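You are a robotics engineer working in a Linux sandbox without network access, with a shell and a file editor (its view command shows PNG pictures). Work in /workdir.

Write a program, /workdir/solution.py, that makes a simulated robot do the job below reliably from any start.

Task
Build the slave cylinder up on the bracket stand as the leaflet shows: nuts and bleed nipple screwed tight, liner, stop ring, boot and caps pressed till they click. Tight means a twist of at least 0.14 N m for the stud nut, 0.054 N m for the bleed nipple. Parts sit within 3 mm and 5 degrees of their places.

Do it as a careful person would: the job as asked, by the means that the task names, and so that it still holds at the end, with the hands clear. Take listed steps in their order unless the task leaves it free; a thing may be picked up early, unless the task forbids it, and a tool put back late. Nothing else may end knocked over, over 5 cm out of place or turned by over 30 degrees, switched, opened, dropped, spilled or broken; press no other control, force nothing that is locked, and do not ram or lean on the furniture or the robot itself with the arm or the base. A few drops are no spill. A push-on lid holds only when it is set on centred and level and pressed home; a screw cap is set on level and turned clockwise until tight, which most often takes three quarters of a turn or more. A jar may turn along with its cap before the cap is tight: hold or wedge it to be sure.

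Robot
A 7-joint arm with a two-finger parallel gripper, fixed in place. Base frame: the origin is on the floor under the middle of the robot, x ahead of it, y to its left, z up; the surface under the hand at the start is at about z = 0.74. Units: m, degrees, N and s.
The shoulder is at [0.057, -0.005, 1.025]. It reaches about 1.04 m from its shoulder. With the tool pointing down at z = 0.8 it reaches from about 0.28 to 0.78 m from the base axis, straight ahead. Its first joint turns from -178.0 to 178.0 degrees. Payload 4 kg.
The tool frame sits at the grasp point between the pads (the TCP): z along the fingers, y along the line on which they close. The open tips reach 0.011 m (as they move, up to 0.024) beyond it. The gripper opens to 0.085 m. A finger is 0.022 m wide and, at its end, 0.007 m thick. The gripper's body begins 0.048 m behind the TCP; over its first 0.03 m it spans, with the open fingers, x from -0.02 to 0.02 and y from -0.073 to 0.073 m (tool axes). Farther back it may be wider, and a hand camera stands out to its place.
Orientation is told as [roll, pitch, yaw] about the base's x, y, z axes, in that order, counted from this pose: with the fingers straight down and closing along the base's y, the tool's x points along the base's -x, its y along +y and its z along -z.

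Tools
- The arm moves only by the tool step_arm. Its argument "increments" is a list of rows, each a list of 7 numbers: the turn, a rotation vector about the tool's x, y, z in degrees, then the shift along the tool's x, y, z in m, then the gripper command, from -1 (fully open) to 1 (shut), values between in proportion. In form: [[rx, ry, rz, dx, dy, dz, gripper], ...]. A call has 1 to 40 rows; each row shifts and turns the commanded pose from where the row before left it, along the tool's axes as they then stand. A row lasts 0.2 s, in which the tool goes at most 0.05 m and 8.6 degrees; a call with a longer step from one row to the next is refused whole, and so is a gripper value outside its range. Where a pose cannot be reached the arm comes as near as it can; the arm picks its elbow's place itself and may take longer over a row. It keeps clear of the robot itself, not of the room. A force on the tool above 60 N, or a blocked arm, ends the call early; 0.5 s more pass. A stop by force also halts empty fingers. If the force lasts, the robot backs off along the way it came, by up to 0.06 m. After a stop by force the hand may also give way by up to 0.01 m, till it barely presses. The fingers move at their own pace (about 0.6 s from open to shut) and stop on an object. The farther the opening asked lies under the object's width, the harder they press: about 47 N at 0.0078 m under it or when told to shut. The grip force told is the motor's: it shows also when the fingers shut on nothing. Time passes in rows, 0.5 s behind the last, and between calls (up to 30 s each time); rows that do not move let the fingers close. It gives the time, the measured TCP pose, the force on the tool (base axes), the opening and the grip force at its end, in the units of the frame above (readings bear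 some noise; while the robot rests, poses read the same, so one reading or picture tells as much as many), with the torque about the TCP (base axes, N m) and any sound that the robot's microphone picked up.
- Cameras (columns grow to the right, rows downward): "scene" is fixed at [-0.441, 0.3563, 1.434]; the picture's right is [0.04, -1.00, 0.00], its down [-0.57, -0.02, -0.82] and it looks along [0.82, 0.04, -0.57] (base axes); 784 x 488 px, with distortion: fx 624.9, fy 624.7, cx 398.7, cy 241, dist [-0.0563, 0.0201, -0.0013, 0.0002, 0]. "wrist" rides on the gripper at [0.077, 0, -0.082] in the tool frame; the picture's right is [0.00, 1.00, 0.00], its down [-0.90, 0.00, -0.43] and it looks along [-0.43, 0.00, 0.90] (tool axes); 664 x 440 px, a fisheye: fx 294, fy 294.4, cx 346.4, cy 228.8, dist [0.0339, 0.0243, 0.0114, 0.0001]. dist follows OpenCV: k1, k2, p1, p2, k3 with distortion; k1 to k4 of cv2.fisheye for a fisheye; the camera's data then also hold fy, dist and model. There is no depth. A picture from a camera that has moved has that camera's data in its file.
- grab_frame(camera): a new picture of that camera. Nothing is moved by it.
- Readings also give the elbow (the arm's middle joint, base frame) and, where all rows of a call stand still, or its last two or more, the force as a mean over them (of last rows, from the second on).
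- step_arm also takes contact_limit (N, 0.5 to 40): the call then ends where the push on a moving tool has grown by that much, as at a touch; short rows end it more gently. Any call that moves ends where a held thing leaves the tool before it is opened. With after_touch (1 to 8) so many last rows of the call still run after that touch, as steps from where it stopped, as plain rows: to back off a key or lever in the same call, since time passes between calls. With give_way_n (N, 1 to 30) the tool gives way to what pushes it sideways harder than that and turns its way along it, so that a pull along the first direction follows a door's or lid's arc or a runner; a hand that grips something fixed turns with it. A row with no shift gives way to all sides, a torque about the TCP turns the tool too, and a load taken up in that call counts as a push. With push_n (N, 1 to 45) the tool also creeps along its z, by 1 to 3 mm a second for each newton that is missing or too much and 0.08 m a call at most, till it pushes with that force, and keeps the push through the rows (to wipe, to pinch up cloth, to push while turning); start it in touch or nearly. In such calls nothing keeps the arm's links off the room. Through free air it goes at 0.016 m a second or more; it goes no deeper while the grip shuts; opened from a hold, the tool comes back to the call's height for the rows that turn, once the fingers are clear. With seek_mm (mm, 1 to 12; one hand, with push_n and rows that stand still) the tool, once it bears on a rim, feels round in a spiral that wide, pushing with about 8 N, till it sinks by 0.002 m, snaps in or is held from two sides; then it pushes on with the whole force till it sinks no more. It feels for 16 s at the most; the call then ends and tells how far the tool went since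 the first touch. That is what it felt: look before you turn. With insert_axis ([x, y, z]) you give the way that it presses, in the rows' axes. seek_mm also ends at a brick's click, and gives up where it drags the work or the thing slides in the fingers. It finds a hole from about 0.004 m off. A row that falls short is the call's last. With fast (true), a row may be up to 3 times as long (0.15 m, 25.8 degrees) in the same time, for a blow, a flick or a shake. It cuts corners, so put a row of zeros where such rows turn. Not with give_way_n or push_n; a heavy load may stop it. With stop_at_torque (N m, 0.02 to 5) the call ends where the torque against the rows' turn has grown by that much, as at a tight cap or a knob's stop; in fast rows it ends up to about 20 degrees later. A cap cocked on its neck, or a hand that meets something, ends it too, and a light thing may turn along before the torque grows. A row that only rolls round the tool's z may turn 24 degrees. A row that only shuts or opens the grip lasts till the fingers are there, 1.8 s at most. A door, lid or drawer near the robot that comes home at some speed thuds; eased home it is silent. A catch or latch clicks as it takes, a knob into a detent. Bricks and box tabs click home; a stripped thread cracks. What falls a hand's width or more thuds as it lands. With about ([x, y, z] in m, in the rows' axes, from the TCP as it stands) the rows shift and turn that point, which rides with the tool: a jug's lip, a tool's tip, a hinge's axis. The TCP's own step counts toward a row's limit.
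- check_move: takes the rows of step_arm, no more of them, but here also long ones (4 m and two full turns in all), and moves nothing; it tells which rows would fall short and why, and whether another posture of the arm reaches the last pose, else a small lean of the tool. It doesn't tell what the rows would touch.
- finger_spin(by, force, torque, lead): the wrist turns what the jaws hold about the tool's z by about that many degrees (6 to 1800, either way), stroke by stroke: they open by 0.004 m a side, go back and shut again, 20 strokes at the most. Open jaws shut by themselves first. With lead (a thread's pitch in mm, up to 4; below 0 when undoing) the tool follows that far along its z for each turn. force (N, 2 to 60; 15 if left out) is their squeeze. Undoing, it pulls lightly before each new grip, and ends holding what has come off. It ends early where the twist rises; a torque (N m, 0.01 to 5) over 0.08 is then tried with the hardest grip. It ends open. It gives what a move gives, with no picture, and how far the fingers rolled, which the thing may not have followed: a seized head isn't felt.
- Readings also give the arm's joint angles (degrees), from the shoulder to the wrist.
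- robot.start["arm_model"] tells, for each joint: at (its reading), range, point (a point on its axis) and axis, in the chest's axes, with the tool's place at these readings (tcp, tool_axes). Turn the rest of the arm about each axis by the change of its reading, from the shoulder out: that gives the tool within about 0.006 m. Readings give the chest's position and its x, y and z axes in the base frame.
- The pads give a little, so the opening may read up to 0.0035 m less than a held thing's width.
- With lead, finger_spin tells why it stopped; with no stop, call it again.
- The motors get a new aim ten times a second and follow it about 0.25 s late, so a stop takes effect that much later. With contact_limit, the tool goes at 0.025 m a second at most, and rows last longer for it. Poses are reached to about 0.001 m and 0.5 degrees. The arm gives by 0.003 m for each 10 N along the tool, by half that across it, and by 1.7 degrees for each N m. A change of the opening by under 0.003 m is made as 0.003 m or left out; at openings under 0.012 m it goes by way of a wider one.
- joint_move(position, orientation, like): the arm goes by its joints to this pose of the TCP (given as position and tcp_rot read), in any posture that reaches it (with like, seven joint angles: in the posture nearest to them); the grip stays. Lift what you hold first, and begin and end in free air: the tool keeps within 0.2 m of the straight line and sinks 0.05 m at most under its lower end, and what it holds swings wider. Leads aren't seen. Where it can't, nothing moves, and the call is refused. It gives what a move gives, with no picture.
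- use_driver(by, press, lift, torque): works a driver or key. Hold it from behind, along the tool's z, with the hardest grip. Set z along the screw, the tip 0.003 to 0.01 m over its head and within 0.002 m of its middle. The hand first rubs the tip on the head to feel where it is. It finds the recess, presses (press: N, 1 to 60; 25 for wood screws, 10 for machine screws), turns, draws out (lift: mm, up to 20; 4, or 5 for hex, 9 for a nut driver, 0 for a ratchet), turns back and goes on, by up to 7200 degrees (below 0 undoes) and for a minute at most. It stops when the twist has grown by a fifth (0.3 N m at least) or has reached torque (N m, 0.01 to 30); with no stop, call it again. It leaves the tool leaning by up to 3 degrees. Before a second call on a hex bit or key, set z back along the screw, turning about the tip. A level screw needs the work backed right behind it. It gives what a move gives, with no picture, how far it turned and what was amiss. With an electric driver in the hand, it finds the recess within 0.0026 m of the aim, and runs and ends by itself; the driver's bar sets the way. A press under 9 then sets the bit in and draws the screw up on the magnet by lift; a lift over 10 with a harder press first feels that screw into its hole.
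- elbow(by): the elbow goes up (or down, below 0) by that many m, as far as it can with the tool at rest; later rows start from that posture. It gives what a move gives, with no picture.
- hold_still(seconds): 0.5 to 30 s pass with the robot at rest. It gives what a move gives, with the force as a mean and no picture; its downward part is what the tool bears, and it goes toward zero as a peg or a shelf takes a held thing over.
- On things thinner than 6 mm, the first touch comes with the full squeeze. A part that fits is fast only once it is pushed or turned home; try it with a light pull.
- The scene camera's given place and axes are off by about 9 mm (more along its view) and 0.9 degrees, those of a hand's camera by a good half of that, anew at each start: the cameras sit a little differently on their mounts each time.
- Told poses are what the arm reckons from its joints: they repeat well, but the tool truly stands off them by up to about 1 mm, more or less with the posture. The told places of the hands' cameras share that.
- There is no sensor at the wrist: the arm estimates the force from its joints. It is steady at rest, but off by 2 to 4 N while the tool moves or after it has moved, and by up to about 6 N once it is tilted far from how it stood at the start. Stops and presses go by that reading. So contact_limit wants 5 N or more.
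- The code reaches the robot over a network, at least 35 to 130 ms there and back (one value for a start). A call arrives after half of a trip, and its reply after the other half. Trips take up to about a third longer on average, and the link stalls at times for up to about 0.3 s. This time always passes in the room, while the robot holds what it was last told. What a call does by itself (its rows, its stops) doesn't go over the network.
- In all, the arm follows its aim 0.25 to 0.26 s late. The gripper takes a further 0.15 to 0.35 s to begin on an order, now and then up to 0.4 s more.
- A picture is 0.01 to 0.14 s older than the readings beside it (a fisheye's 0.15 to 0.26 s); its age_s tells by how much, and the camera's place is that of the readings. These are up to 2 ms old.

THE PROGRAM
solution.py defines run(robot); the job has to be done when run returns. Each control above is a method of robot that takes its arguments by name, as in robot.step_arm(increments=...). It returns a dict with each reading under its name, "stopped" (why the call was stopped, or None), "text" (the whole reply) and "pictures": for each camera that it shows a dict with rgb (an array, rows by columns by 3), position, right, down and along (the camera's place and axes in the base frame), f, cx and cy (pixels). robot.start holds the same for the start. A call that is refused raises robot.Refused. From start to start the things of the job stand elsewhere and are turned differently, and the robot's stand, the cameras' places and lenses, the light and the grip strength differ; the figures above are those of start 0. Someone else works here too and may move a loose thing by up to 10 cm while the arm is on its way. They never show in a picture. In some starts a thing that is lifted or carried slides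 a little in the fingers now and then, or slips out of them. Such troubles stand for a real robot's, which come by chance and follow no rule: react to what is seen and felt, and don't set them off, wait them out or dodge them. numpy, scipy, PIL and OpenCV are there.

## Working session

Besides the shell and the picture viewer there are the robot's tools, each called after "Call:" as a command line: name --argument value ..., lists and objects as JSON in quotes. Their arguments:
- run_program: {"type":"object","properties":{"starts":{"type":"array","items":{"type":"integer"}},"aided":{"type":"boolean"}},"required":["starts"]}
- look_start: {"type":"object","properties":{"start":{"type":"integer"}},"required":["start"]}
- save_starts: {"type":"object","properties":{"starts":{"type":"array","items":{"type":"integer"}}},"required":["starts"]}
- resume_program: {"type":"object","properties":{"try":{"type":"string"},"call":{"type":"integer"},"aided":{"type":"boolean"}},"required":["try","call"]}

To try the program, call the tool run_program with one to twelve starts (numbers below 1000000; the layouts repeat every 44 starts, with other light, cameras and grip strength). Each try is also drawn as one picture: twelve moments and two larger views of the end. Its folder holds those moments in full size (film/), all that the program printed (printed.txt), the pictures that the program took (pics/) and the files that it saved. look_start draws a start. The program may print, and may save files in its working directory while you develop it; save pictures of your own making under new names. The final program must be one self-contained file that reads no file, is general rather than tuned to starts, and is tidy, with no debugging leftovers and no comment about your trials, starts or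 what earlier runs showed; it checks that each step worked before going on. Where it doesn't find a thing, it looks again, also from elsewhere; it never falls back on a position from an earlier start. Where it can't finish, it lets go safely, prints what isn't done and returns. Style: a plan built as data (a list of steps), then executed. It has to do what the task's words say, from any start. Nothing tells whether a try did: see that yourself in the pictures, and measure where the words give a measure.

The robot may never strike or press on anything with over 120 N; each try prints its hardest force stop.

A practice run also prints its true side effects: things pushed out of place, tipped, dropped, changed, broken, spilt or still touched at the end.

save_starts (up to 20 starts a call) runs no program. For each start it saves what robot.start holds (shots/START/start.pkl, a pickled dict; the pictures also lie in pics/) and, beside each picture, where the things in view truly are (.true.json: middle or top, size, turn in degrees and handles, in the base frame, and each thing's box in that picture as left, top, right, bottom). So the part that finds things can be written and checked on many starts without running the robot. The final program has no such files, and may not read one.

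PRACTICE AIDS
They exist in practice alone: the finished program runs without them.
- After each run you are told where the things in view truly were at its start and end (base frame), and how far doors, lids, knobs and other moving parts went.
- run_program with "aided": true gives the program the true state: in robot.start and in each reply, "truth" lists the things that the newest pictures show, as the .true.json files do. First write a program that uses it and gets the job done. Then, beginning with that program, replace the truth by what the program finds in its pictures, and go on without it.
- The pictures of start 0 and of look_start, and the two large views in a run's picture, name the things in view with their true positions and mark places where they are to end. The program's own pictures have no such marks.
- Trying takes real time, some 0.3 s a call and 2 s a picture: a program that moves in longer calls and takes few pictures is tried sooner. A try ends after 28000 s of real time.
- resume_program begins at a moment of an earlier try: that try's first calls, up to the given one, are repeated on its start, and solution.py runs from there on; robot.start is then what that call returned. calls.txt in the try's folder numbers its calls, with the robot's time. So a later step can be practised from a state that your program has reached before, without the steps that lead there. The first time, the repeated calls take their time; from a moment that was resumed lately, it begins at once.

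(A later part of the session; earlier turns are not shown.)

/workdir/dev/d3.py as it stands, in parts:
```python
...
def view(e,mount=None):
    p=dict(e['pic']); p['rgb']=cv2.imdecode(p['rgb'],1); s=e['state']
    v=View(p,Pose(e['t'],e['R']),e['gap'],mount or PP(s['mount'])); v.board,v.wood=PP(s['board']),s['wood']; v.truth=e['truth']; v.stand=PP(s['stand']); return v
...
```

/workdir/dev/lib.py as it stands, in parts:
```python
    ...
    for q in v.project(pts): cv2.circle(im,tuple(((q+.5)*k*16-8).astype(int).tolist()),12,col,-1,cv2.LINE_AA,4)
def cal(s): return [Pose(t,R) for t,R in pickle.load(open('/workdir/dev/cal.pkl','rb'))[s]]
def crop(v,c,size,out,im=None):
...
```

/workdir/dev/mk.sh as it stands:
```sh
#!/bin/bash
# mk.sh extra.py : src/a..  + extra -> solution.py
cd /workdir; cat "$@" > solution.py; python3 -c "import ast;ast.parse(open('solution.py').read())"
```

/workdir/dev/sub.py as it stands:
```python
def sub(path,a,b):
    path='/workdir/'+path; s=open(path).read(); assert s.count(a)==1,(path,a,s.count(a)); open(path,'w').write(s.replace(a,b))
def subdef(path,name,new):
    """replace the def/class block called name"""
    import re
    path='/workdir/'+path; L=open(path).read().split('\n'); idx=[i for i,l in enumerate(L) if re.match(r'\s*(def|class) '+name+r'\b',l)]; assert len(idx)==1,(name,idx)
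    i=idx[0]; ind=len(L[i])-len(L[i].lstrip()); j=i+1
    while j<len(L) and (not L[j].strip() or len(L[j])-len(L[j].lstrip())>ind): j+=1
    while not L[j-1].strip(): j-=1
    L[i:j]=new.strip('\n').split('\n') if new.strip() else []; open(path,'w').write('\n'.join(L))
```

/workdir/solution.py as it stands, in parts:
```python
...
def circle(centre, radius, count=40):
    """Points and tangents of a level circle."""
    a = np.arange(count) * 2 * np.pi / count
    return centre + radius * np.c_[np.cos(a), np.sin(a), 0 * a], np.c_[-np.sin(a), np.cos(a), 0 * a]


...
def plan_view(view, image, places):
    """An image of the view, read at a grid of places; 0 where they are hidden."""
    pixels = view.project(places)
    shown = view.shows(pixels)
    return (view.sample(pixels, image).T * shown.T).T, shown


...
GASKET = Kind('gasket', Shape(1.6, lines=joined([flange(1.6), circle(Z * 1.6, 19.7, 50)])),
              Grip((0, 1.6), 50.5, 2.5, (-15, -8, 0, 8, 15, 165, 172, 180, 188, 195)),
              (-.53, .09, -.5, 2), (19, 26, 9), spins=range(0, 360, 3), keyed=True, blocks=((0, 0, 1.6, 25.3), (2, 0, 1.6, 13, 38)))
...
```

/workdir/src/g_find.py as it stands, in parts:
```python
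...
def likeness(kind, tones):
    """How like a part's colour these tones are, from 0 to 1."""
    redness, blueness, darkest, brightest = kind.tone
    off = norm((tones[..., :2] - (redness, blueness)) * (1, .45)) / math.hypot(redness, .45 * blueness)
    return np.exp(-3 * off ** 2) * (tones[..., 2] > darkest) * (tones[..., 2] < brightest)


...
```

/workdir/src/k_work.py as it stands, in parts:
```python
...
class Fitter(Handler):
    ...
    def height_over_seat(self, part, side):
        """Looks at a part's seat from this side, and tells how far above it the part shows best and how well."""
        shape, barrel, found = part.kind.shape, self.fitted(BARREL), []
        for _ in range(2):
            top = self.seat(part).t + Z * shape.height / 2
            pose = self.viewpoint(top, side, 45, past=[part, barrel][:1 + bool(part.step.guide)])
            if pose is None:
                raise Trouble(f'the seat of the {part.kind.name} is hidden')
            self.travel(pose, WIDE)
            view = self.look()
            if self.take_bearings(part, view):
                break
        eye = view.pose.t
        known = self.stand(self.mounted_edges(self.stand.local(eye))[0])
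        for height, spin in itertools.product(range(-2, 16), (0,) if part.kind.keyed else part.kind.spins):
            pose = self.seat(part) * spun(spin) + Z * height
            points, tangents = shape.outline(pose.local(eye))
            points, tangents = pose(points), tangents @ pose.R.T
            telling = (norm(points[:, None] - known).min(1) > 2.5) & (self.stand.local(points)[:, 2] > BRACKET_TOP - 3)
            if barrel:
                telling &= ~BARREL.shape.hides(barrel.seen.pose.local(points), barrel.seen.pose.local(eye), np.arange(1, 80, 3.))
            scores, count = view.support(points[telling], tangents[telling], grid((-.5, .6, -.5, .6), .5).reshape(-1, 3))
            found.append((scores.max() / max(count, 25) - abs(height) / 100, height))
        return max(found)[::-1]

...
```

```bash
cd /workdir; cat > /tmp/e5.py <<'E'
import sys; sys.path.insert(0,'/workdir/dev')
from sub import *
sub('src/k_work.py','''        eye = view.pose.t
        known =''','''        if part.kind is GASKET:  # the bracket under it has the same outline, so its colour has to show too
            tones, shown = plan_view(view, view.tones, circle(top, sum(GASKET.patch[:2]) / 2)[0][None])
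            if likeness(GASKET, tones)[shown].sum() <= .8 * shown.sum():
                return 0, 0
        eye = view.pose.t
        known =''')
E
python /tmp/e5.py; grep -n "\.turned(" src/*.py; dev/mk.sh src/*.py dev/hook.py; python -m pyflakes solution.py 2>&1 | head
```

```text
python3.13: No module named pyflakes
```

Call:
run_program --starts '[10,20,24,27,28,37,40,43,45,47,48,50]' --aided true

```text
start 10: the program ran to its end; ended at 1361 s after 512 calls; force stops 0; side effects: none; picture: runs/061_start10/film.png
truly, at the start (base frame, m): flange gasket middle [0.235, 0.734, 0.761], turned -45.0 degrees; cylinder barrel middle [0.241, 0.57, 0.793], turned -45.0 degrees; thick washer middle [0.156, 0.672, 0.761], turned -45.0 degrees; thick washer middle [0.191, 0.636, 0.761], turned -45.0 degrees; return spring middle [0.683, 0.366, 0.769], turned -2.0 degrees; cup seal middle [0.591, 0.395, 0.757], turned 36.0 degrees; cylinder piston middle [0.716, 0.185, 0.765], turned -131.0 degrees; clutch rod middle [0.707, 0.276, 0.789], turned -45.0 degrees; steel liner middle [0.315, 0.647, 0.76], turned -45.0 degrees; stud nut middle [0.117, 0.633, 0.763], turned -45.0 degrees; stud nut middle [0.152, 0.598, 0.763], turned -45.0 degrees; brass stop ring middle [0.583, 0.09, 0.756], turned 41.0 degrees; bleed nipple middle [0.643, 0.398, 0.758], turned 96.0 degrees; red dust cap middle [0.666, 0.16, 0.758], turned -107.0 degrees; rubber boot middle [0.672, 0.247, 0.77], turned 27.0 degrees; blue rod tip middle [0.499, 0.117, 0.76], turned 160.0 degrees
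truly, at the end (base frame, m): flange gasket middle [0.485, 0.431, 0.821], turned -45.0 degrees; cylinder barrel middle [0.487, 0.433, 0.81], turned -45.0 degrees; thick washer middle [0.512, 0.402, 0.83], turned 172.0 degrees; thick washer middle [0.456, 0.459, 0.83], turned -109.0 degrees; clutch rod middle [0.483, 0.432, 0.868], turned 105.0 degrees; steel liner middle [0.405, 0.511, 0.812], turned 96.0 degrees; stud nut middle [0.513, 0.402, 0.834], turned -117.0 degrees; stud nut middle [0.456, 0.459, 0.834], turned 63.0 degrees; bleed nipple middle [0.46, 0.409, 0.845], turned 157.0 degrees; red dust cap middle [0.46, 0.409, 0.856], turned -92.0 degrees; rubber boot middle [0.484, 0.432, 0.862], turned -13.0 degrees; blue rod tip middle [0.483, 0.432, 0.903], turned -179.0 degrees; bracket stand middle [0.443, 0.472, 0.797], turned -45.0 degrees; slave cylinder job board middle [0.4, 0.428, 0.758], turned -45.0 degrees; slave cylinder leaflet middle [0.57, 0.7, 0.873], turned -48.0 degrees; box spanner middle [0.127, 0.538, 0.812], turned -43.0 degrees
The slave cylinder is built.

start 20: the program ran to its end; ended at 1339 s after 546 calls; force stops 0; side effects: none; picture: runs/061_start20/film.png
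truly, at the start (base frame, m): flange gasket middle [0.164, 0.663, 0.761], turned -45.0 degrees; cylinder barrel middle [0.17, 0.5, 0.793], turned -45.0 degrees; thick washer middle [0.085, 0.601, 0.761], turned -45.0 degrees; thick washer middle [0.12, 0.566, 0.761], turned -45.0 degrees; return spring middle [0.502, 0.305, 0.769], turned -124.0 degrees; cup seal middle [0.66, 0.152, 0.757], turned 7.0 degrees; cylinder piston middle [0.477, 0.269, 0.765], turned -48.0 degrees; clutch rod middle [0.636, 0.205, 0.789], turned -45.0 degrees; steel liner middle [0.244, 0.576, 0.76], turned -45.0 degrees; stud nut middle [0.046, 0.562, 0.763], turned -45.0 degrees; stud nut middle [0.081, 0.527, 0.763], turned -45.0 degrees; brass stop ring middle [0.452, 0.069, 0.756], turned -111.0 degrees; bleed nipple middle [0.561, 0.06, 0.758], turned -177.0 degrees; red dust cap middle [0.699, 0.167, 0.758], turned -56.0 degrees; rubber boot middle [0.554, 0.257, 0.77], turned -122.0 degrees; blue rod tip middle [0.48, 0.192, 0.76], turned -47.0 degrees
truly, at the end (base frame, m): flange gasket middle [0.414, 0.359, 0.821], turned -45.0 degrees; cylinder barrel middle [0.416, 0.362, 0.81], turned -46.0 degrees; thick washer middle [0.441, 0.331, 0.83], turned -34.0 degrees; thick washer middle [0.385, 0.388, 0.83], turned -113.0 degrees; clutch rod middle [0.412, 0.361, 0.868], turned -19.0 degrees; steel liner middle [0.334, 0.44, 0.812], turned -117.0 degrees; stud nut middle [0.442, 0.331, 0.834], turned -116.0 degrees; stud nut middle [0.385, 0.388, 0.834], turned 64.0 degrees; bleed nipple middle [0.388, 0.338, 0.845], turned -178.0 degrees; red dust cap middle [0.388, 0.338, 0.856], turned -30.0 degrees; rubber boot middle [0.412, 0.361, 0.862], turned -74.0 degrees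; blue rod tip middle [0.412, 0.361, 0.903], turned -26.0 degrees; bracket stand middle [0.372, 0.401, 0.797], turned -45.0 degrees; slave cylinder job board middle [0.329, 0.357, 0.758], turned -45.0 degrees; slave cylinder leaflet middle [0.538, 0.582, 0.873], turned -44.0 degrees; box spanner middle [0.056, 0.467, 0.812], turned -45.0 degrees
The slave cylinder is built.

start 24: the program ran to its end; ended at 1393 s after 511 calls; force stops 0; side effects: none; picture: runs/061_start24/film.png
truly, at the start (base frame, m): flange gasket middle [0.199, 0.699, 0.761], turned -45.0 degrees; cylinder barrel middle [0.205, 0.535, 0.793], turned -45.0 degrees; thick washer middle [0.12, 0.636, 0.761], turned -45.0 degrees; thick washer middle [0.156, 0.601, 0.761], turned -45.0 degrees; return spring middle [0.552, 0.163, 0.769], turned -156.0 degrees; cup seal middle [0.724, 0.219, 0.757], turned -74.0 degrees; cylinder piston middle [0.528, 0.225, 0.765], turned -103.0 degrees; clutch rod middle [0.672, 0.24, 0.789], turned -45.0 degrees; steel liner middle [0.279, 0.612, 0.76], turned -45.0 degrees; stud nut middle [0.081, 0.598, 0.763], turned -45.0 degrees; stud nut middle [0.117, 0.562, 0.763], turned -45.0 degrees; brass stop ring middle [0.625, 0.11, 0.756], turned -137.0 degrees; bleed nipple middle [0.675, 0.194, 0.758], turned 78.0 degrees; red dust cap middle [0.535, 0.065, 0.758], turned -142.0 degrees; rubber boot middle [0.646, 0.283, 0.77], turned 126.0 degrees; blue rod tip middle [0.486, 0.132, 0.76], turned 171.0 degrees
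truly, at the end (base frame, m): cylinder barrel middle [0.451, 0.398, 0.81], turned -45.0 degrees; thick washer middle [0.477, 0.367, 0.83], turned -109.0 degrees; clutch rod middle [0.448, 0.397, 0.868], turned 133.0 degrees; steel liner middle [0.369, 0.475, 0.812], turned -115.0 degrees; stud nut middle [0.477, 0.367, 0.834], turned -120.0 degrees; bleed nipple middle [0.424, 0.373, 0.845], turned 86.0 degrees; red dust cap middle [0.424, 0.373, 0.856], turned -126.0 degrees; rubber boot middle [0.448, 0.397, 0.862], turned 175.0 degrees; blue rod tip middle [0.448, 0.397, 0.903], turned -168.0 degrees; bracket stand middle [0.408, 0.436, 0.797], turned -45.0 degrees; slave cylinder job board middle [0.364, 0.392, 0.758], turned -45.0 degrees; slave cylinder leaflet middle [0.54, 0.651, 0.873], turned -49.0 degrees; box spanner middle [0.092, 0.502, 0.812], turned -45.0 degrees
The slave cylinder is built.

start 27: the program ran to its end; ended at 1607 s after 538 calls; force stops 0; side effects: none; picture: runs/061_start27/film.png
truly, at the start (base frame, m): flange gasket middle [0.164, 0.734, 0.761], turned -45.0 degrees; cylinder barrel middle [0.17, 0.57, 0.793], turned -45.0 degrees; thick washer middle [0.085, 0.672, 0.761], turned -45.0 degrees; thick washer middle [0.12, 0.636, 0.761], turned -45.0 degrees; return spring middle [0.436, 0.175, 0.769], turned -123.0 degrees; cup seal middle [0.559, 0.095, 0.757], turned 83.0 degrees; cylinder piston middle [0.6, 0.148, 0.765], turned 7.0 degrees; clutch rod middle [0.636, 0.276, 0.789], turned -45.0 degrees; steel liner middle [0.244, 0.647, 0.76], turned -45.0 degrees; stud nut middle [0.046, 0.633, 0.763], turned -45.0 degrees; stud nut middle [0.081, 0.598, 0.763], turned -45.0 degrees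; brass stop ring middle [0.513, 0.314, 0.756], turned 121.0 degrees; bleed nipple middle [0.677, 0.292, 0.758], turned 164.0 degrees; red dust cap middle [0.516, 0.246, 0.758], turned 48.0 degrees; rubber boot middle [0.46, 0.106, 0.77], turned 118.0 degrees; blue rod tip middle [0.566, 0.35, 0.76], turned 71.0 degrees
truly, at the end (base frame, m): flange gasket middle [0.413, 0.43, 0.821], turned -45.0 degrees; cylinder barrel middle [0.416, 0.432, 0.81], turned -45.0 degrees; thick washer middle [0.441, 0.402, 0.83], turned -95.0 degrees; thick washer middle [0.385, 0.458, 0.83], turned -109.0 degrees; clutch rod middle [0.637, 0.276, 0.789], turned -41.0 degrees; steel liner middle [0.334, 0.51, 0.812], turned -115.0 degrees; stud nut middle [0.442, 0.402, 0.834], turned 63.0 degrees; stud nut middle [0.385, 0.459, 0.834], turned 62.0 degrees; brass stop ring middle [0.412, 0.431, 0.851], turned 139.0 degrees; bleed nipple middle [0.389, 0.408, 0.845], turned 117.0 degrees; red dust cap middle [0.389, 0.408, 0.856], turned 68.0 degrees; rubber boot middle [0.46, 0.106, 0.77], turned 118.0 degrees; blue rod tip middle [0.566, 0.35, 0.76], turned 71.0 degrees; bracket stand middle [0.373, 0.471, 0.797], turned -45.0 degrees; slave cylinder job board middle [0.329, 0.428, 0.758], turned -45.0 degrees; slave cylinder leaflet middle [0.522, 0.688, 0.873], turned -55.0 degrees
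Mishap: a move was stopped: stopped in row 4: the held thing left the tool; the commanded pose is now the measured one.
Mishap: the rod is not gripped.
Mishap: the rod is not gripped.
Mishap: the rod is not gripped.
Mishap: the rod is no longer where it was.
Mishap: the rod is not gripped.
Mishap: the rod is not gripped.
Mishap: the rod is not gripped.
Stopped: the rod could not be fitted.
Not fitted: rod, boot, blue tip

start 28: the program ran to its end; ended at 1337 s after 517 calls; force stops 0; side effects: none; picture: runs/061_start28/film.png
truly, at the start (base frame, m): flange gasket middle [0.235, 0.663, 0.761], turned -45.0 degrees; cylinder barrel middle [0.241, 0.5, 0.793], turned -45.0 degrees; thick washer middle [0.156, 0.601, 0.761], turned -45.0 degrees; thick washer middle [0.191, 0.566, 0.761], turned -45.0 degrees; return spring middle [0.585, 0.314, 0.769], turned 51.0 degrees; cup seal middle [0.588, 0.019, 0.757], turned 133.0 degrees; cylinder piston middle [0.707, 0.257, 0.765], turned 11.0 degrees; clutch rod middle [0.707, 0.205, 0.789], turned -45.0 degrees; steel liner middle [0.315, 0.576, 0.76], turned -45.0 degrees; stud nut middle [0.117, 0.562, 0.763], turned -45.0 degrees; stud nut middle [0.152, 0.527, 0.763], turned -45.0 degrees; brass stop ring middle [0.608, 0.173, 0.756], turned -79.0 degrees; bleed nipple middle [0.569, 0.139, 0.758], turned -89.0 degrees; red dust cap middle [0.513, 0.088, 0.758], turned -77.0 degrees; rubber boot middle [0.68, 0.136, 0.77], turned 2.0 degrees; blue rod tip middle [0.577, 0.253, 0.76], turned 105.0 degrees
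truly, at the end (base frame, m): cylinder barrel middle [0.486, 0.362, 0.81], turned -45.0 degrees; thick washer middle [0.512, 0.331, 0.83], turned -113.0 degrees; thick washer middle [0.455, 0.387, 0.83], turned -104.0 degrees; clutch rod middle [0.483, 0.361, 0.868], turned -19.0 degrees; steel liner middle [0.404, 0.439, 0.812], turned -115.0 degrees; stud nut middle [0.512, 0.331, 0.834], turned -117.0 degrees; stud nut middle [0.456, 0.388, 0.834], turned -117.0 degrees; bleed nipple middle [0.459, 0.337, 0.845], turned -160.0 degrees; red dust cap middle [0.459, 0.337, 0.856], turned -57.0 degrees; rubber boot middle [0.483, 0.36, 0.862], turned 53.0 degrees; blue rod tip middle [0.483, 0.361, 0.903], turned 126.0 degrees; bracket stand middle [0.443, 0.4, 0.797], turned -45.0 degrees; slave cylinder job board middle [0.399, 0.357, 0.758], turned -45.0 degrees; slave cylinder leaflet middle [0.644, 0.541, 0.873], turned -52.0 degrees; box spanner middle [0.127, 0.467, 0.812], turned -44.0 degrees
Mishap: the rod has slid in the fingers.
The slave cylinder is built.

start 37: the program ran to its end; ended at 1198 s after 485 calls; force stops 0; side effects: none; picture: runs/061_start37/film.png
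truly, at the start (base frame, m): flange gasket middle [0.164, 0.663, 0.761], turned -45.0 degrees; cylinder barrel middle [0.17, 0.5, 0.793], turned -45.0 degrees; thick washer middle [0.085, 0.601, 0.761], turned -45.0 degrees; thick washer middle [0.12, 0.566, 0.761], turned -45.0 degrees; return spring middle [0.632, 0.126, 0.769], turned -167.0 degrees; cup seal middle [0.572, 0.057, 0.757], turned -20.0 degrees; cylinder piston middle [0.525, 0.315, 0.765], turned 28.0 degrees; clutch rod middle [0.636, 0.205, 0.789], turned -45.0 degrees; steel liner middle [0.244, 0.576, 0.76], turned -45.0 degrees; stud nut middle [0.046, 0.562, 0.763], turned -45.0 degrees; stud nut middle [0.081, 0.527, 0.763], turned -45.0 degrees; brass stop ring middle [0.669, 0.242, 0.756], turned -180.0 degrees; bleed nipple middle [0.481, 0.011, 0.758], turned 95.0 degrees; red dust cap middle [0.575, 0.128, 0.758], turned 74.0 degrees; rubber boot middle [0.542, 0.201, 0.77], turned -38.0 degrees; blue rod tip middle [0.43, 0.105, 0.76], turned 131.0 degrees
truly, at the end (base frame, m): flange gasket middle [0.414, 0.36, 0.821], turned -45.0 degrees; cylinder barrel middle [0.416, 0.362, 0.81], turned -45.0 degrees; thick washer middle [0.442, 0.331, 0.83], turned -113.0 degrees; thick washer middle [0.386, 0.388, 0.83], turned -112.0 degrees; clutch rod middle [0.413, 0.361, 0.868], turned -22.0 degrees; steel liner middle [0.334, 0.44, 0.812], turned -116.0 degrees; stud nut middle [0.442, 0.331, 0.834], turned -114.0 degrees; stud nut middle [0.385, 0.388, 0.834], turned 66.0 degrees; bleed nipple middle [0.389, 0.338, 0.845], turned -179.0 degrees; red dust cap middle [0.389, 0.338, 0.856], turned 93.0 degrees; rubber boot middle [0.413, 0.361, 0.862], turned 13.0 degrees;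 blue rod tip middle [0.413, 0.361, 0.903], turned 151.0 degrees; bracket stand middle [0.373, 0.401, 0.797], turned -45.0 degrees; slave cylinder job board middle [0.329, 0.357, 0.758], turned -45.0 degrees; slave cylinder leaflet middle [0.51, 0.621, 0.873], turned -57.0 degrees; box spanner middle [0.057, 0.467, 0.812], turned -45.0 degrees
The slave cylinder is built.

start 40: the program ran to its end; ended at 1386 s after 537 calls; force stops 0; side effects: none; picture: runs/061_start40/film.png
truly, at the start (base frame, m): flange gasket middle [0.535, 0.253, 0.761], turned -90.0 degrees; cylinder barrel middle [0.423, 0.133, 0.793], turned -90.0 degrees; thick washer middle [0.435, 0.265, 0.761], turned -90.0 degrees; thick washer middle [0.435, 0.215, 0.761], turned -90.0 degrees; return spring middle [0.521, -0.444, 0.769], turned 117.0 degrees; cup seal middle [0.513, -0.263, 0.757], turned -111.0 degrees; cylinder piston middle [0.566, -0.27, 0.765], turned 69.0 degrees; clutch rod middle [0.545, -0.405, 0.789], turned -90.0 degrees; steel liner middle [0.548, 0.135, 0.76], turned 99.0 degrees; stud nut middle [0.38, 0.265, 0.763], turned -90.0 degrees; stud nut middle [0.38, 0.215, 0.763], turned -90.0 degrees; brass stop ring middle [0.367, -0.391, 0.756], turned 1.0 degrees; bleed nipple middle [0.475, -0.464, 0.758], turned -38.0 degrees; red dust cap middle [0.357, -0.474, 0.758], turned -97.0 degrees; rubber boot middle [0.424, -0.47, 0.77], turned -22.0 degrees; blue rod tip middle [0.584, -0.447, 0.76], turned -123.0 degrees
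truly, at the end (base frame, m): cylinder barrel middle [0.501, -0.138, 0.81], turned -90.0 degrees; thick washer middle [0.497, -0.178, 0.83], turned -108.0 degrees; clutch rod middle [0.498, -0.136, 0.868], turned -113.0 degrees; steel liner middle [0.497, -0.025, 0.812], turned 74.0 degrees; stud nut middle [0.497, -0.178, 0.834], turned -161.0 degrees; stud nut middle [0.497, -0.098, 0.834], turned -159.0 degrees; bleed nipple middle [0.465, -0.136, 0.845], turned 136.0 degrees; red dust cap middle [0.465, -0.136, 0.856], turned -122.0 degrees; rubber boot middle [0.498, -0.136, 0.862], turned -106.0 degrees; blue rod tip middle [0.498, -0.136, 0.903], turned 121.0 degrees; bracket stand middle [0.497, -0.08, 0.797], turned -90.0 degrees; slave cylinder job board middle [0.435, -0.08, 0.758], turned -90.0 degrees; slave cylinder leaflet middle [0.727, -0.165, 0.873], turned -94.0 degrees; box spanner middle [0.32, 0.19, 0.812], turned -90.0 degrees
Mishap: the bleed nipple is no longer where it was.
Mishap: the bleed nipple does not go in.
The slave cylinder is built.

start 43: the program ran to its end; ended at 1481 s after 562 calls; force stops 0; side effects: none; picture: runs/061_start43/film.png
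truly, at the start (base frame, m): flange gasket middle [0.306, 0.663, 0.761], turned -45.0 degrees; cylinder barrel middle [0.311, 0.5, 0.793], turned -45.0 degrees; thick washer middle [0.226, 0.601, 0.761], turned -45.0 degrees; thick washer middle [0.262, 0.566, 0.761], turned -45.0 degrees; return spring middle [0.629, 0.062, 0.769], turned -58.0 degrees; cup seal middle [0.711, 0.035, 0.757], turned -117.0 degrees; cylinder piston middle [0.658, 0.192, 0.765], turned 173.0 degrees; clutch rod middle [0.778, 0.205, 0.789], turned -45.0 degrees; steel liner middle [0.385, 0.576, 0.76], turned -45.0 degrees; stud nut middle [0.187, 0.562, 0.763], turned -45.0 degrees; stud nut middle [0.223, 0.527, 0.763], turned -45.0 degrees; brass stop ring middle [0.795, 0.129, 0.756], turned 159.0 degrees; bleed nipple middle [0.836, 0.171, 0.758], turned 50.0 degrees; red dust cap middle [0.474, 0.189, 0.758], turned -125.0 degrees; rubber boot middle [0.639, 0.259, 0.77], turned 59.0 degrees; blue rod tip middle [0.731, 0.112, 0.76], turned 5.0 degrees
truly, at the end (base frame, m): flange gasket middle [0.555, 0.359, 0.821], turned -45.0 degrees; cylinder barrel middle [0.558, 0.362, 0.81], turned -45.0 degrees; thick washer middle [0.583, 0.331, 0.83], turned -111.0 degrees; clutch rod middle [0.554, 0.361, 0.868], turned -108.0 degrees; steel liner middle [0.475, 0.439, 0.812], turned -115.0 degrees; stud nut middle [0.583, 0.331, 0.834], turned -107.0 degrees; stud nut middle [0.527, 0.388, 0.834], turned -108.0 degrees; bleed nipple middle [0.531, 0.337, 0.845], turned 94.0 degrees; red dust cap middle [0.531, 0.337, 0.856], turned -114.0 degrees; rubber boot middle [0.554, 0.361, 0.862], turned 102.0 degrees; blue rod tip middle [0.554, 0.361, 0.903], turned 24.0 degrees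; bracket stand middle [0.514, 0.4, 0.797], turned -45.0 degrees; slave cylinder job board middle [0.47, 0.357, 0.758], turned -45.0 degrees; slave cylinder leaflet middle [0.633, 0.608, 0.873], turned -42.0 degrees; box spanner middle [0.198, 0.466, 0.812], turned -45.0 degrees
Mishap: a move was stopped: stopped in row 3: the held thing left the tool; the commanded pose is now the measured one.
Mishap: a move was stopped: stopped in row 16: the held thing left the tool; the commanded pose is now the measured one.
The slave cylinder is built.

start 45: the program ran to its end; ended at 2031 s after 798 calls; force stops 0; side effects: none; picture: runs/061_start45/film.png
truly, at the start (base frame, m): flange gasket middle [0.199, 0.628, 0.761], turned -45.0 degrees; cylinder barrel middle [0.205, 0.464, 0.793], turned -45.0 degrees; thick washer middle [0.12, 0.566, 0.761], turned -45.0 degrees; thick washer middle [0.156, 0.53, 0.761], turned -45.0 degrees; return spring middle [0.569, 0.007, 0.769], turned 144.0 degrees; cup seal middle [0.644, 0.233, 0.757], turned -154.0 degrees; cylinder piston middle [0.636, 0.151, 0.765], turned -144.0 degrees; clutch rod middle [0.672, 0.17, 0.789], turned -45.0 degrees; steel liner middle [0.279, 0.541, 0.76], turned -45.0 degrees; stud nut middle [0.081, 0.527, 0.763], turned -45.0 degrees; stud nut middle [0.117, 0.491, 0.763], turned -45.0 degrees; brass stop ring middle [0.553, 0.253, 0.756], turned -135.0 degrees; bleed nipple middle [0.614, 0.194, 0.758], turned -58.0 degrees; red dust cap middle [0.579, -0.044, 0.746], turned 46.0 degrees; rubber boot middle [0.627, 0.03, 0.77], turned 91.0 degrees; blue rod tip middle [0.682, 0.125, 0.76], turned -67.0 degrees
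truly, at the end (base frame, m): flange gasket middle [0.45, 0.324, 0.821], turned -45.0 degrees; cylinder barrel middle [0.451, 0.327, 0.81], turned -45.0 degrees; thick washer middle [0.477, 0.295, 0.83], turned -92.0 degrees; thick washer middle [0.42, 0.352, 0.83], turned -81.0 degrees; cylinder piston middle [0.447, 0.326, 0.832], turned 143.0 degrees; clutch rod middle [0.672, 0.169, 0.789], turned -45.0 degrees; steel liner middle [0.369, 0.404, 0.812], turned -112.0 degrees; stud nut middle [0.477, 0.296, 0.834], turned -117.0 degrees; stud nut middle [0.42, 0.352, 0.834], turned -117.0 degrees; brass stop ring middle [0.447, 0.326, 0.851], turned 157.0 degrees; bleed nipple middle [0.403, 0.315, 0.82], turned -162.0 degrees; red dust cap middle [0.579, -0.044, 0.746], turned 46.0 degrees; rubber boot middle [0.627, 0.03, 0.77], turned 91.0 degrees; blue rod tip middle [0.682, 0.125, 0.76], turned -67.0 degrees; bracket stand middle [0.408, 0.365, 0.797], turned -45.0 degrees; slave cylinder job board middle [0.364, 0.322, 0.758], turned -45.0 degrees
Mishap: a move was stopped: stopped in row 3: the held thing left the tool; the commanded pose is now the measured one.
Mishap: the bleed nipple does not go in.
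Mishap: the bleed nipple is not on its thread.
Mishap: the bleed nipple is not to be seen.
Mishap: the bleed nipple is not to be seen.
Stopped: the bleed nipple could not be fitted.
Not fitted: bleed nipple, red cap, rod, boot, blue tip

start 47: the program ran to its end; ended at 1404 s after 553 calls; force stops 0; side effects: none; picture: runs/061_start47/film.png
truly, at the start (base frame, m): flange gasket middle [0.199, 0.628, 0.761], turned -45.0 degrees; cylinder barrel middle [0.205, 0.464, 0.793], turned -45.0 degrees; thick washer middle [0.12, 0.566, 0.761], turned -45.0 degrees; thick washer middle [0.156, 0.53, 0.761], turned -45.0 degrees; return spring middle [0.709, 0.184, 0.769], turned 13.0 degrees; cup seal middle [0.517, 0.025, 0.757], turned -139.0 degrees; cylinder piston middle [0.522, 0.189, 0.765], turned -55.0 degrees; clutch rod middle [0.672, 0.17, 0.789], turned -45.0 degrees; steel liner middle [0.279, 0.541, 0.76], turned -45.0 degrees; stud nut middle [0.081, 0.527, 0.763], turned -45.0 degrees; stud nut middle [0.117, 0.491, 0.763], turned -45.0 degrees; brass stop ring middle [0.556, 0.282, 0.756], turned 135.0 degrees; bleed nipple middle [0.601, 0.265, 0.758], turned -110.0 degrees; red dust cap middle [0.546, -0.073, 0.746], turned -91.0 degrees; rubber boot middle [0.668, 0.072, 0.77], turned -166.0 degrees; blue rod tip middle [0.636, 0.154, 0.76], turned -76.0 degrees
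truly, at the end (base frame, m): flange gasket middle [0.45, 0.325, 0.821], turned -45.0 degrees; cylinder barrel middle [0.452, 0.327, 0.81], turned -45.0 degrees; thick washer middle [0.477, 0.297, 0.83], turned -112.0 degrees; clutch rod middle [0.448, 0.326, 0.868], turned -18.0 degrees; steel liner middle [0.369, 0.405, 0.812], turned -113.0 degrees; stud nut middle [0.478, 0.297, 0.834], turned -113.0 degrees; bleed nipple middle [0.425, 0.303, 0.845], turned 163.0 degrees; red dust cap middle [0.425, 0.303, 0.856], turned -70.0 degrees; rubber boot middle [0.448, 0.326, 0.862], turned -117.0 degrees; blue rod tip middle [0.448, 0.326, 0.903], turned -51.0 degrees; bracket stand middle [0.408, 0.366, 0.797], turned -45.0 degrees; slave cylinder job board middle [0.364, 0.322, 0.758], turned -45.0 degrees; slave cylinder leaflet middle [0.6, 0.528, 0.873], turned -53.0 degrees; box spanner middle [0.092, 0.432, 0.812], turned -45.0 degrees
Mishap: a move was stopped: stopped in row 3: the held thing left the tool; the commanded pose is now the measured one.
Mishap: a move was stopped: stopped in row 4: the held thing left the tool; the commanded pose is now the measured one.
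Mishap: a move was stopped: stopped in row 1: the held thing left the tool; the commanded pose is now the measured one.
The slave cylinder is built.

start 48: the program ran to its end; ended at 1431 s after 580 calls; force stops 0; side effects: none; picture: runs/061_start48/film.png
truly, at the start (base frame, m): flange gasket middle [0.235, 0.663, 0.761], turned -45.0 degrees; cylinder barrel middle [0.241, 0.5, 0.793], turned -45.0 degrees; thick washer middle [0.156, 0.601, 0.761], turned -45.0 degrees; thick washer middle [0.191, 0.566, 0.761], turned -45.0 degrees; return spring middle [0.576, 0.177, 0.769], turned 24.0 degrees; cup seal middle [0.564, 0.071, 0.757], turned -27.0 degrees; cylinder piston middle [0.624, 0.262, 0.765], turned -148.0 degrees; clutch rod middle [0.707, 0.205, 0.789], turned -45.0 degrees; steel liner middle [0.315, 0.576, 0.76], turned -45.0 degrees; stud nut middle [0.117, 0.562, 0.763], turned -45.0 degrees; stud nut middle [0.152, 0.527, 0.763], turned -45.0 degrees; brass stop ring middle [0.572, 0.295, 0.756], turned 112.0 degrees; bleed nipple middle [0.538, 0.044, 0.758], turned -169.0 degrees; red dust cap middle [0.605, 0.37, 0.758], turned 133.0 degrees; rubber boot middle [0.691, 0.1, 0.77], turned 149.0 degrees; blue rod tip middle [0.764, 0.21, 0.76], turned -11.0 degrees
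truly, at the end (base frame, m): flange gasket middle [0.484, 0.36, 0.821], turned -46.0 degrees; cylinder barrel middle [0.487, 0.364, 0.81], turned -45.0 degrees; thick washer middle [0.456, 0.389, 0.83], turned -111.0 degrees; clutch rod middle [0.483, 0.362, 0.868], turned 122.0 degrees; steel liner middle [0.404, 0.441, 0.812], turned -114.0 degrees; stud nut middle [0.512, 0.332, 0.834], turned -115.0 degrees; stud nut middle [0.456, 0.389, 0.834], turned -116.0 degrees; bleed nipple middle [0.46, 0.339, 0.845], turned -173.0 degrees; red dust cap middle [0.46, 0.339, 0.856], turned 154.0 degrees; rubber boot middle [0.483, 0.362, 0.862], turned -162.0 degrees; blue rod tip middle [0.483, 0.362, 0.903], turned 105.0 degrees; bracket stand middle [0.443, 0.402, 0.797], turned -45.0 degrees; slave cylinder job board middle [0.399, 0.358, 0.758], turned -45.0 degrees; slave cylinder leaflet middle [0.556, 0.609, 0.873], turned -45.0 degrees; box spanner middle [0.127, 0.467, 0.812], turned -45.0 degrees
Mishap: the liner does not click.
Mishap: a move was stopped: stopped in row 3: the held thing left the tool; the commanded pose is now the measured one.
Mishap: a move was stopped: the held thing left the tool; the commanded pose is now the measured one.
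The slave cylinder is built.

start 50: the program ran to its end; ended at 1208 s after 488 calls; force stops 0; side effects: none; picture: runs/061_start50/film.png
truly, at the start (base frame, m): flange gasket middle [0.199, 0.628, 0.761], turned -45.0 degrees; cylinder barrel middle [0.205, 0.464, 0.793], turned -45.0 degrees; thick washer middle [0.12, 0.566, 0.761], turned -45.0 degrees; thick washer middle [0.156, 0.53, 0.761], turned -45.0 degrees; return spring middle [0.713, 0.126, 0.769], turned -163.0 degrees; cup seal middle [0.662, 0.096, 0.757], turned -129.0 degrees; cylinder piston middle [0.45, 0.093, 0.765], turned 40.0 degrees; clutch rod middle [0.672, 0.17, 0.789], turned -45.0 degrees; steel liner middle [0.298, 0.559, 0.76], turned 50.0 degrees; stud nut middle [0.081, 0.527, 0.763], turned -45.0 degrees; stud nut middle [0.117, 0.491, 0.763], turned -45.0 degrees; brass stop ring middle [0.651, 0.216, 0.756], turned -11.0 degrees; bleed nipple middle [0.56, 0.112, 0.758], turned -78.0 degrees; red dust cap middle [0.482, 0.225, 0.758], turned -55.0 degrees; rubber boot middle [0.598, 0.177, 0.77], turned -93.0 degrees; blue rod tip middle [0.637, 0.036, 0.76], turned -72.0 degrees
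truly, at the end (base frame, m): flange gasket middle [0.45, 0.325, 0.821], turned -45.0 degrees; cylinder barrel middle [0.452, 0.327, 0.81], turned -45.0 degrees; thick washer middle [0.477, 0.296, 0.83], turned -100.0 degrees; thick washer middle [0.421, 0.353, 0.83], turned -108.0 degrees; clutch rod middle [0.448, 0.326, 0.868], turned -23.0 degrees; steel liner middle [0.369, 0.405, 0.812], turned 71.0 degrees; stud nut middle [0.477, 0.296, 0.834], turned -117.0 degrees; stud nut middle [0.421, 0.353, 0.834], turned 61.0 degrees; bleed nipple middle [0.425, 0.303, 0.845], turned 90.0 degrees; red dust cap middle [0.425, 0.303, 0.856], turned -35.0 degrees; rubber boot middle [0.448, 0.326, 0.862], turned -42.0 degrees; blue rod tip middle [0.448, 0.326, 0.903], turned -51.0 degrees; bracket stand middle [0.408, 0.366, 0.797], turned -45.0 degrees; slave cylinder job board middle [0.364, 0.322, 0.758], turned -45.0 degrees; slave cylinder leaflet middle [0.625, 0.495, 0.873], turned -50.0 degrees; box spanner middle [0.092, 0.431, 0.812], turned -45.0 degrees
The slave cylinder is built.
```

```bash
cd /workdir; ls runs | tail -15; cat dev/G; wc -l src/*.py; dev/G 061_start27 "rod|blue" 80 0 220
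```

```text
058_start46
059_start46
060_start46
061_start10
061_start20
061_start24
061_start27
061_start28
061_start37
061_start40
061_start43
061_start45
061_start47
061_start48
061_start50
#!/bin/bash
# G run pattern [n] [skip] [width]: log lines from the first match of pattern
grep -v -E "^ *[0-9]+ +[0-9]+ (fit|take|bear_down|set_down|lay_anew|free_hand|press|sink) " /workdir/runs/$1/log.txt | sed -E 's/^ *([0-9]+) +[0-9]+ /\1 /; s/ +/ /g; s/cpu [0-9]+ //; s/ow [0-9]+: the force on the tool/STOP/; s/\[ /[/g; s/ \]/]/g; s/take_bearings/tb/; s/height_over_seat/hos/; s/ pic / p/; s/ stand \[[^]]*\] match/ m/' | grep -m1 -A$(( ${3:-20} + ${4:-0} )) -E "$2" | tail -n +$(( ${4:-0} + 1 )) | cut -c1-${5:-150}
  106 src/a_geom.py
  143 src/b_arm.py
  190 src/c_view.py
   99 src/d_board.py
   89 src/e_shape.py
  130 src/f_room.py
  162 src/g_find.py
  109 src/h_kinds.py
  279 src/i_cell.py
  158 src/j_grasp.py
  434 src/k_work.py
   75 src/l_plan.py
 1974 total
400 inspect rod True standing [352.4 47.4 37.] tilt 0 q 0.40 lead 31 err [1. 0. 0.2] 0 p55
400 grasp_for rod skew0 cost 0.3 tilt 0->0 open 20 drop 1.0 p55
405 lower short 0.0 tip [354.1 47.3 50.6] tilt 0 gap 20.3 sq 0 F [0.2 0.7 1.3] p56
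407 ! step_arm stopped in row 4: the held thing left the tool; the commanded pose is now the measured one None
407 TROUBLE take rod a move was stopped: stopped in row 4: the held thing left the tool; the commanded pose is now the measured one | tip [354.4 47.5 90.4] tilt 0 gap 0.0 sq 49 F [1.1 2.9 0.1] ow 4: the held thing left t
417 find rod None lying [128.8 -62.2 14.6] tilt 90 q 0.27 lead 23 err [236.9 -82.5 22.6] 0 p59
424 inspect rod True lying [118.6 -66.2 13.6] tilt 90 q 0.13 lead 43 err [247. -86.9 23.6] 0 p61
424 grasp_for rod None p61
424 grasp_for rod None p61
424 grasp_for rod None p61
424 grasp_for rod skew90 cost 3.7 tilt 10->0 open 85 drop 0.2 p61
430 lower short 0.0 tip [119.5 -74.9 15.9] tilt 10 gap 85.1 sq 0 F [-0.6 3.3 0.6] p62
431 TROUBLE take rod the rod is not gripped | tip [119.5 -74.2 10.9] tilt 10 gap 71.2 sq 0 F [-0.5 3.2 0.7] p62 ['[353.8 48.8 37.2] 0 -41.0']
441 inspect rod True lying [113.3 -66.3 14.9] tilt 90 q 0.18 lead 40 err [250.7 -90.6 22.3] 0 p64
441 grasp_for rod None p64
441 grasp_for rod None p64
441 grasp_for rod None p64
441 grasp_for rod skew90 cost 2.5 tilt 10->0 open 85 drop 0.2 p64
447 lower short 0.0 tip [112.8 -74.3 15.8] tilt 10 gap 85.1 sq 0 F [0. 2.1 0.8] p65
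448 TROUBLE take rod the rod is not gripped | tip [113. -73.4 10.9] tilt 10 gap 71.2 sq 0 F [0. 1.8 0.5] p65 ['[353.8 48.8 37.2] 0 -41.0']
458 inspect rod True lying [109.7 -66.5 14.4] tilt 90 q 0.08 lead 37 err [253.4 -93. 22.8] 0 p67
458 grasp_for rod None p67
458 grasp_for rod None p67
458 grasp_for rod None p67
458 grasp_for rod skew90 cost 3.1 tilt 10->0 open 85 drop 0.2 p67
464 lower short 0.0 tip [109.8 -74.8 16.4] tilt 10 gap 85.1 sq 0 F [0. 0.7 1.9] p68
465 TROUBLE take rod the rod is not gripped | tip [109.8 -74.1 11.5] tilt 10 gap 71.2 sq 0 F [-0.2 0.6 1.8] p68 ['[353.8 48.8 37.2] 0 -41.0']
475 inspect rod True lying [112.6 -66.4 14.9] tilt 90 q 0.12 lead 30 err [251.3 -91. 22.3] 0 p70
475 grasp_for rod None p70
475 grasp_for rod None p70
475 grasp_for rod None p70
475 grasp_for rod skew90 cost 2.5 tilt 10->0 open 85 drop 0.2 p70
479 TROUBLE take rod the rod is no longer where it was | tip [112.8 -72.5 40.5] tilt 10 gap 85.1 sq 0 F [-0.7 0.5 -0.4] p71 ['[353.8 48.8 37.2] 0 -41.0']
489 inspect rod True lying [114.2 -66.3 14.7] tilt 90 q 0.16 lead 49 err [250.1 -90. 22.5] 0 p73
489 grasp_for rod None p73
489 grasp_for rod None p73
489 grasp_for rod None p73
489 grasp_for rod skew90 cost 3.1 tilt 10->0 open 85 drop 0.2 p73
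495 lower short 0.0 tip [113. -74.2 16.4] tilt 10 gap 85.1 sq 0 F [0.3 -0.1 0.1] p74
496 TROUBLE take rod the rod is not gripped | tip [112.9 -73.4 11.5] tilt 10 gap 71.2 sq 0 F [0.3 -0.1 -0.1] p74 ['[353.8 48.8 37.2] 0 -41.0']
506 inspect rod True lying [114.1 -66.1 14.9] tilt 90 q 0.17 lead 45 err [250.1 -90.2 22.3] 0 p76
506 grasp_for rod None p76
506 grasp_for rod None p76
506 grasp_for rod None p76
506 grasp_for rod skew90 cost 2.5 tilt 10->0 open 85 drop 0.2 p76
512 lower short 0.0 tip [111.6 -74.4 15.4] tilt 10 gap 85.1 sq 0 F [0.7 0.6 1.5] p77
513 TROUBLE take rod the rod is not gripped | tip [112.1 -72.9 11.3] tilt 10 gap 71.2 sq 0 F [0.2 0.7 -0.1] p77 ['[353.8 48.8 37.2] 0 -41.0']
523 inspect rod True lying [105.7 -66.4 14.1] tilt 90 q 0.13 lead 28 err [256.2 -95.9 23.1] 0 p79
523 grasp_for rod None p79
523 grasp_for rod None p79
523 grasp_for rod None p79
523 grasp_for rod skew90 cost 3.1 tilt 10->0 open 85 drop 0.2 p79
529 lower short 0.0 tip [106.3 -75.4 15.8] tilt 10 gap 85.1 sq 0 F [-2. 1.9 2.3] p80
530 TROUBLE take rod the rod is not gripped | tip [106.3 -74. 11.2] tilt 10 gap 71.2 sq 0 F [-0.7 1.9 1.7] p80 ['[353.8 48.8 37.2] 0 -41.0']
530 TROUBLE fit rod the rod could not be fitted | tip [106.3 -74. 11.2] tilt 10 gap 71.2 sq 0 F [-0.7 1.9 1.7] p80 ['[353.8 48.8 37.2] 0 -41.0']
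```

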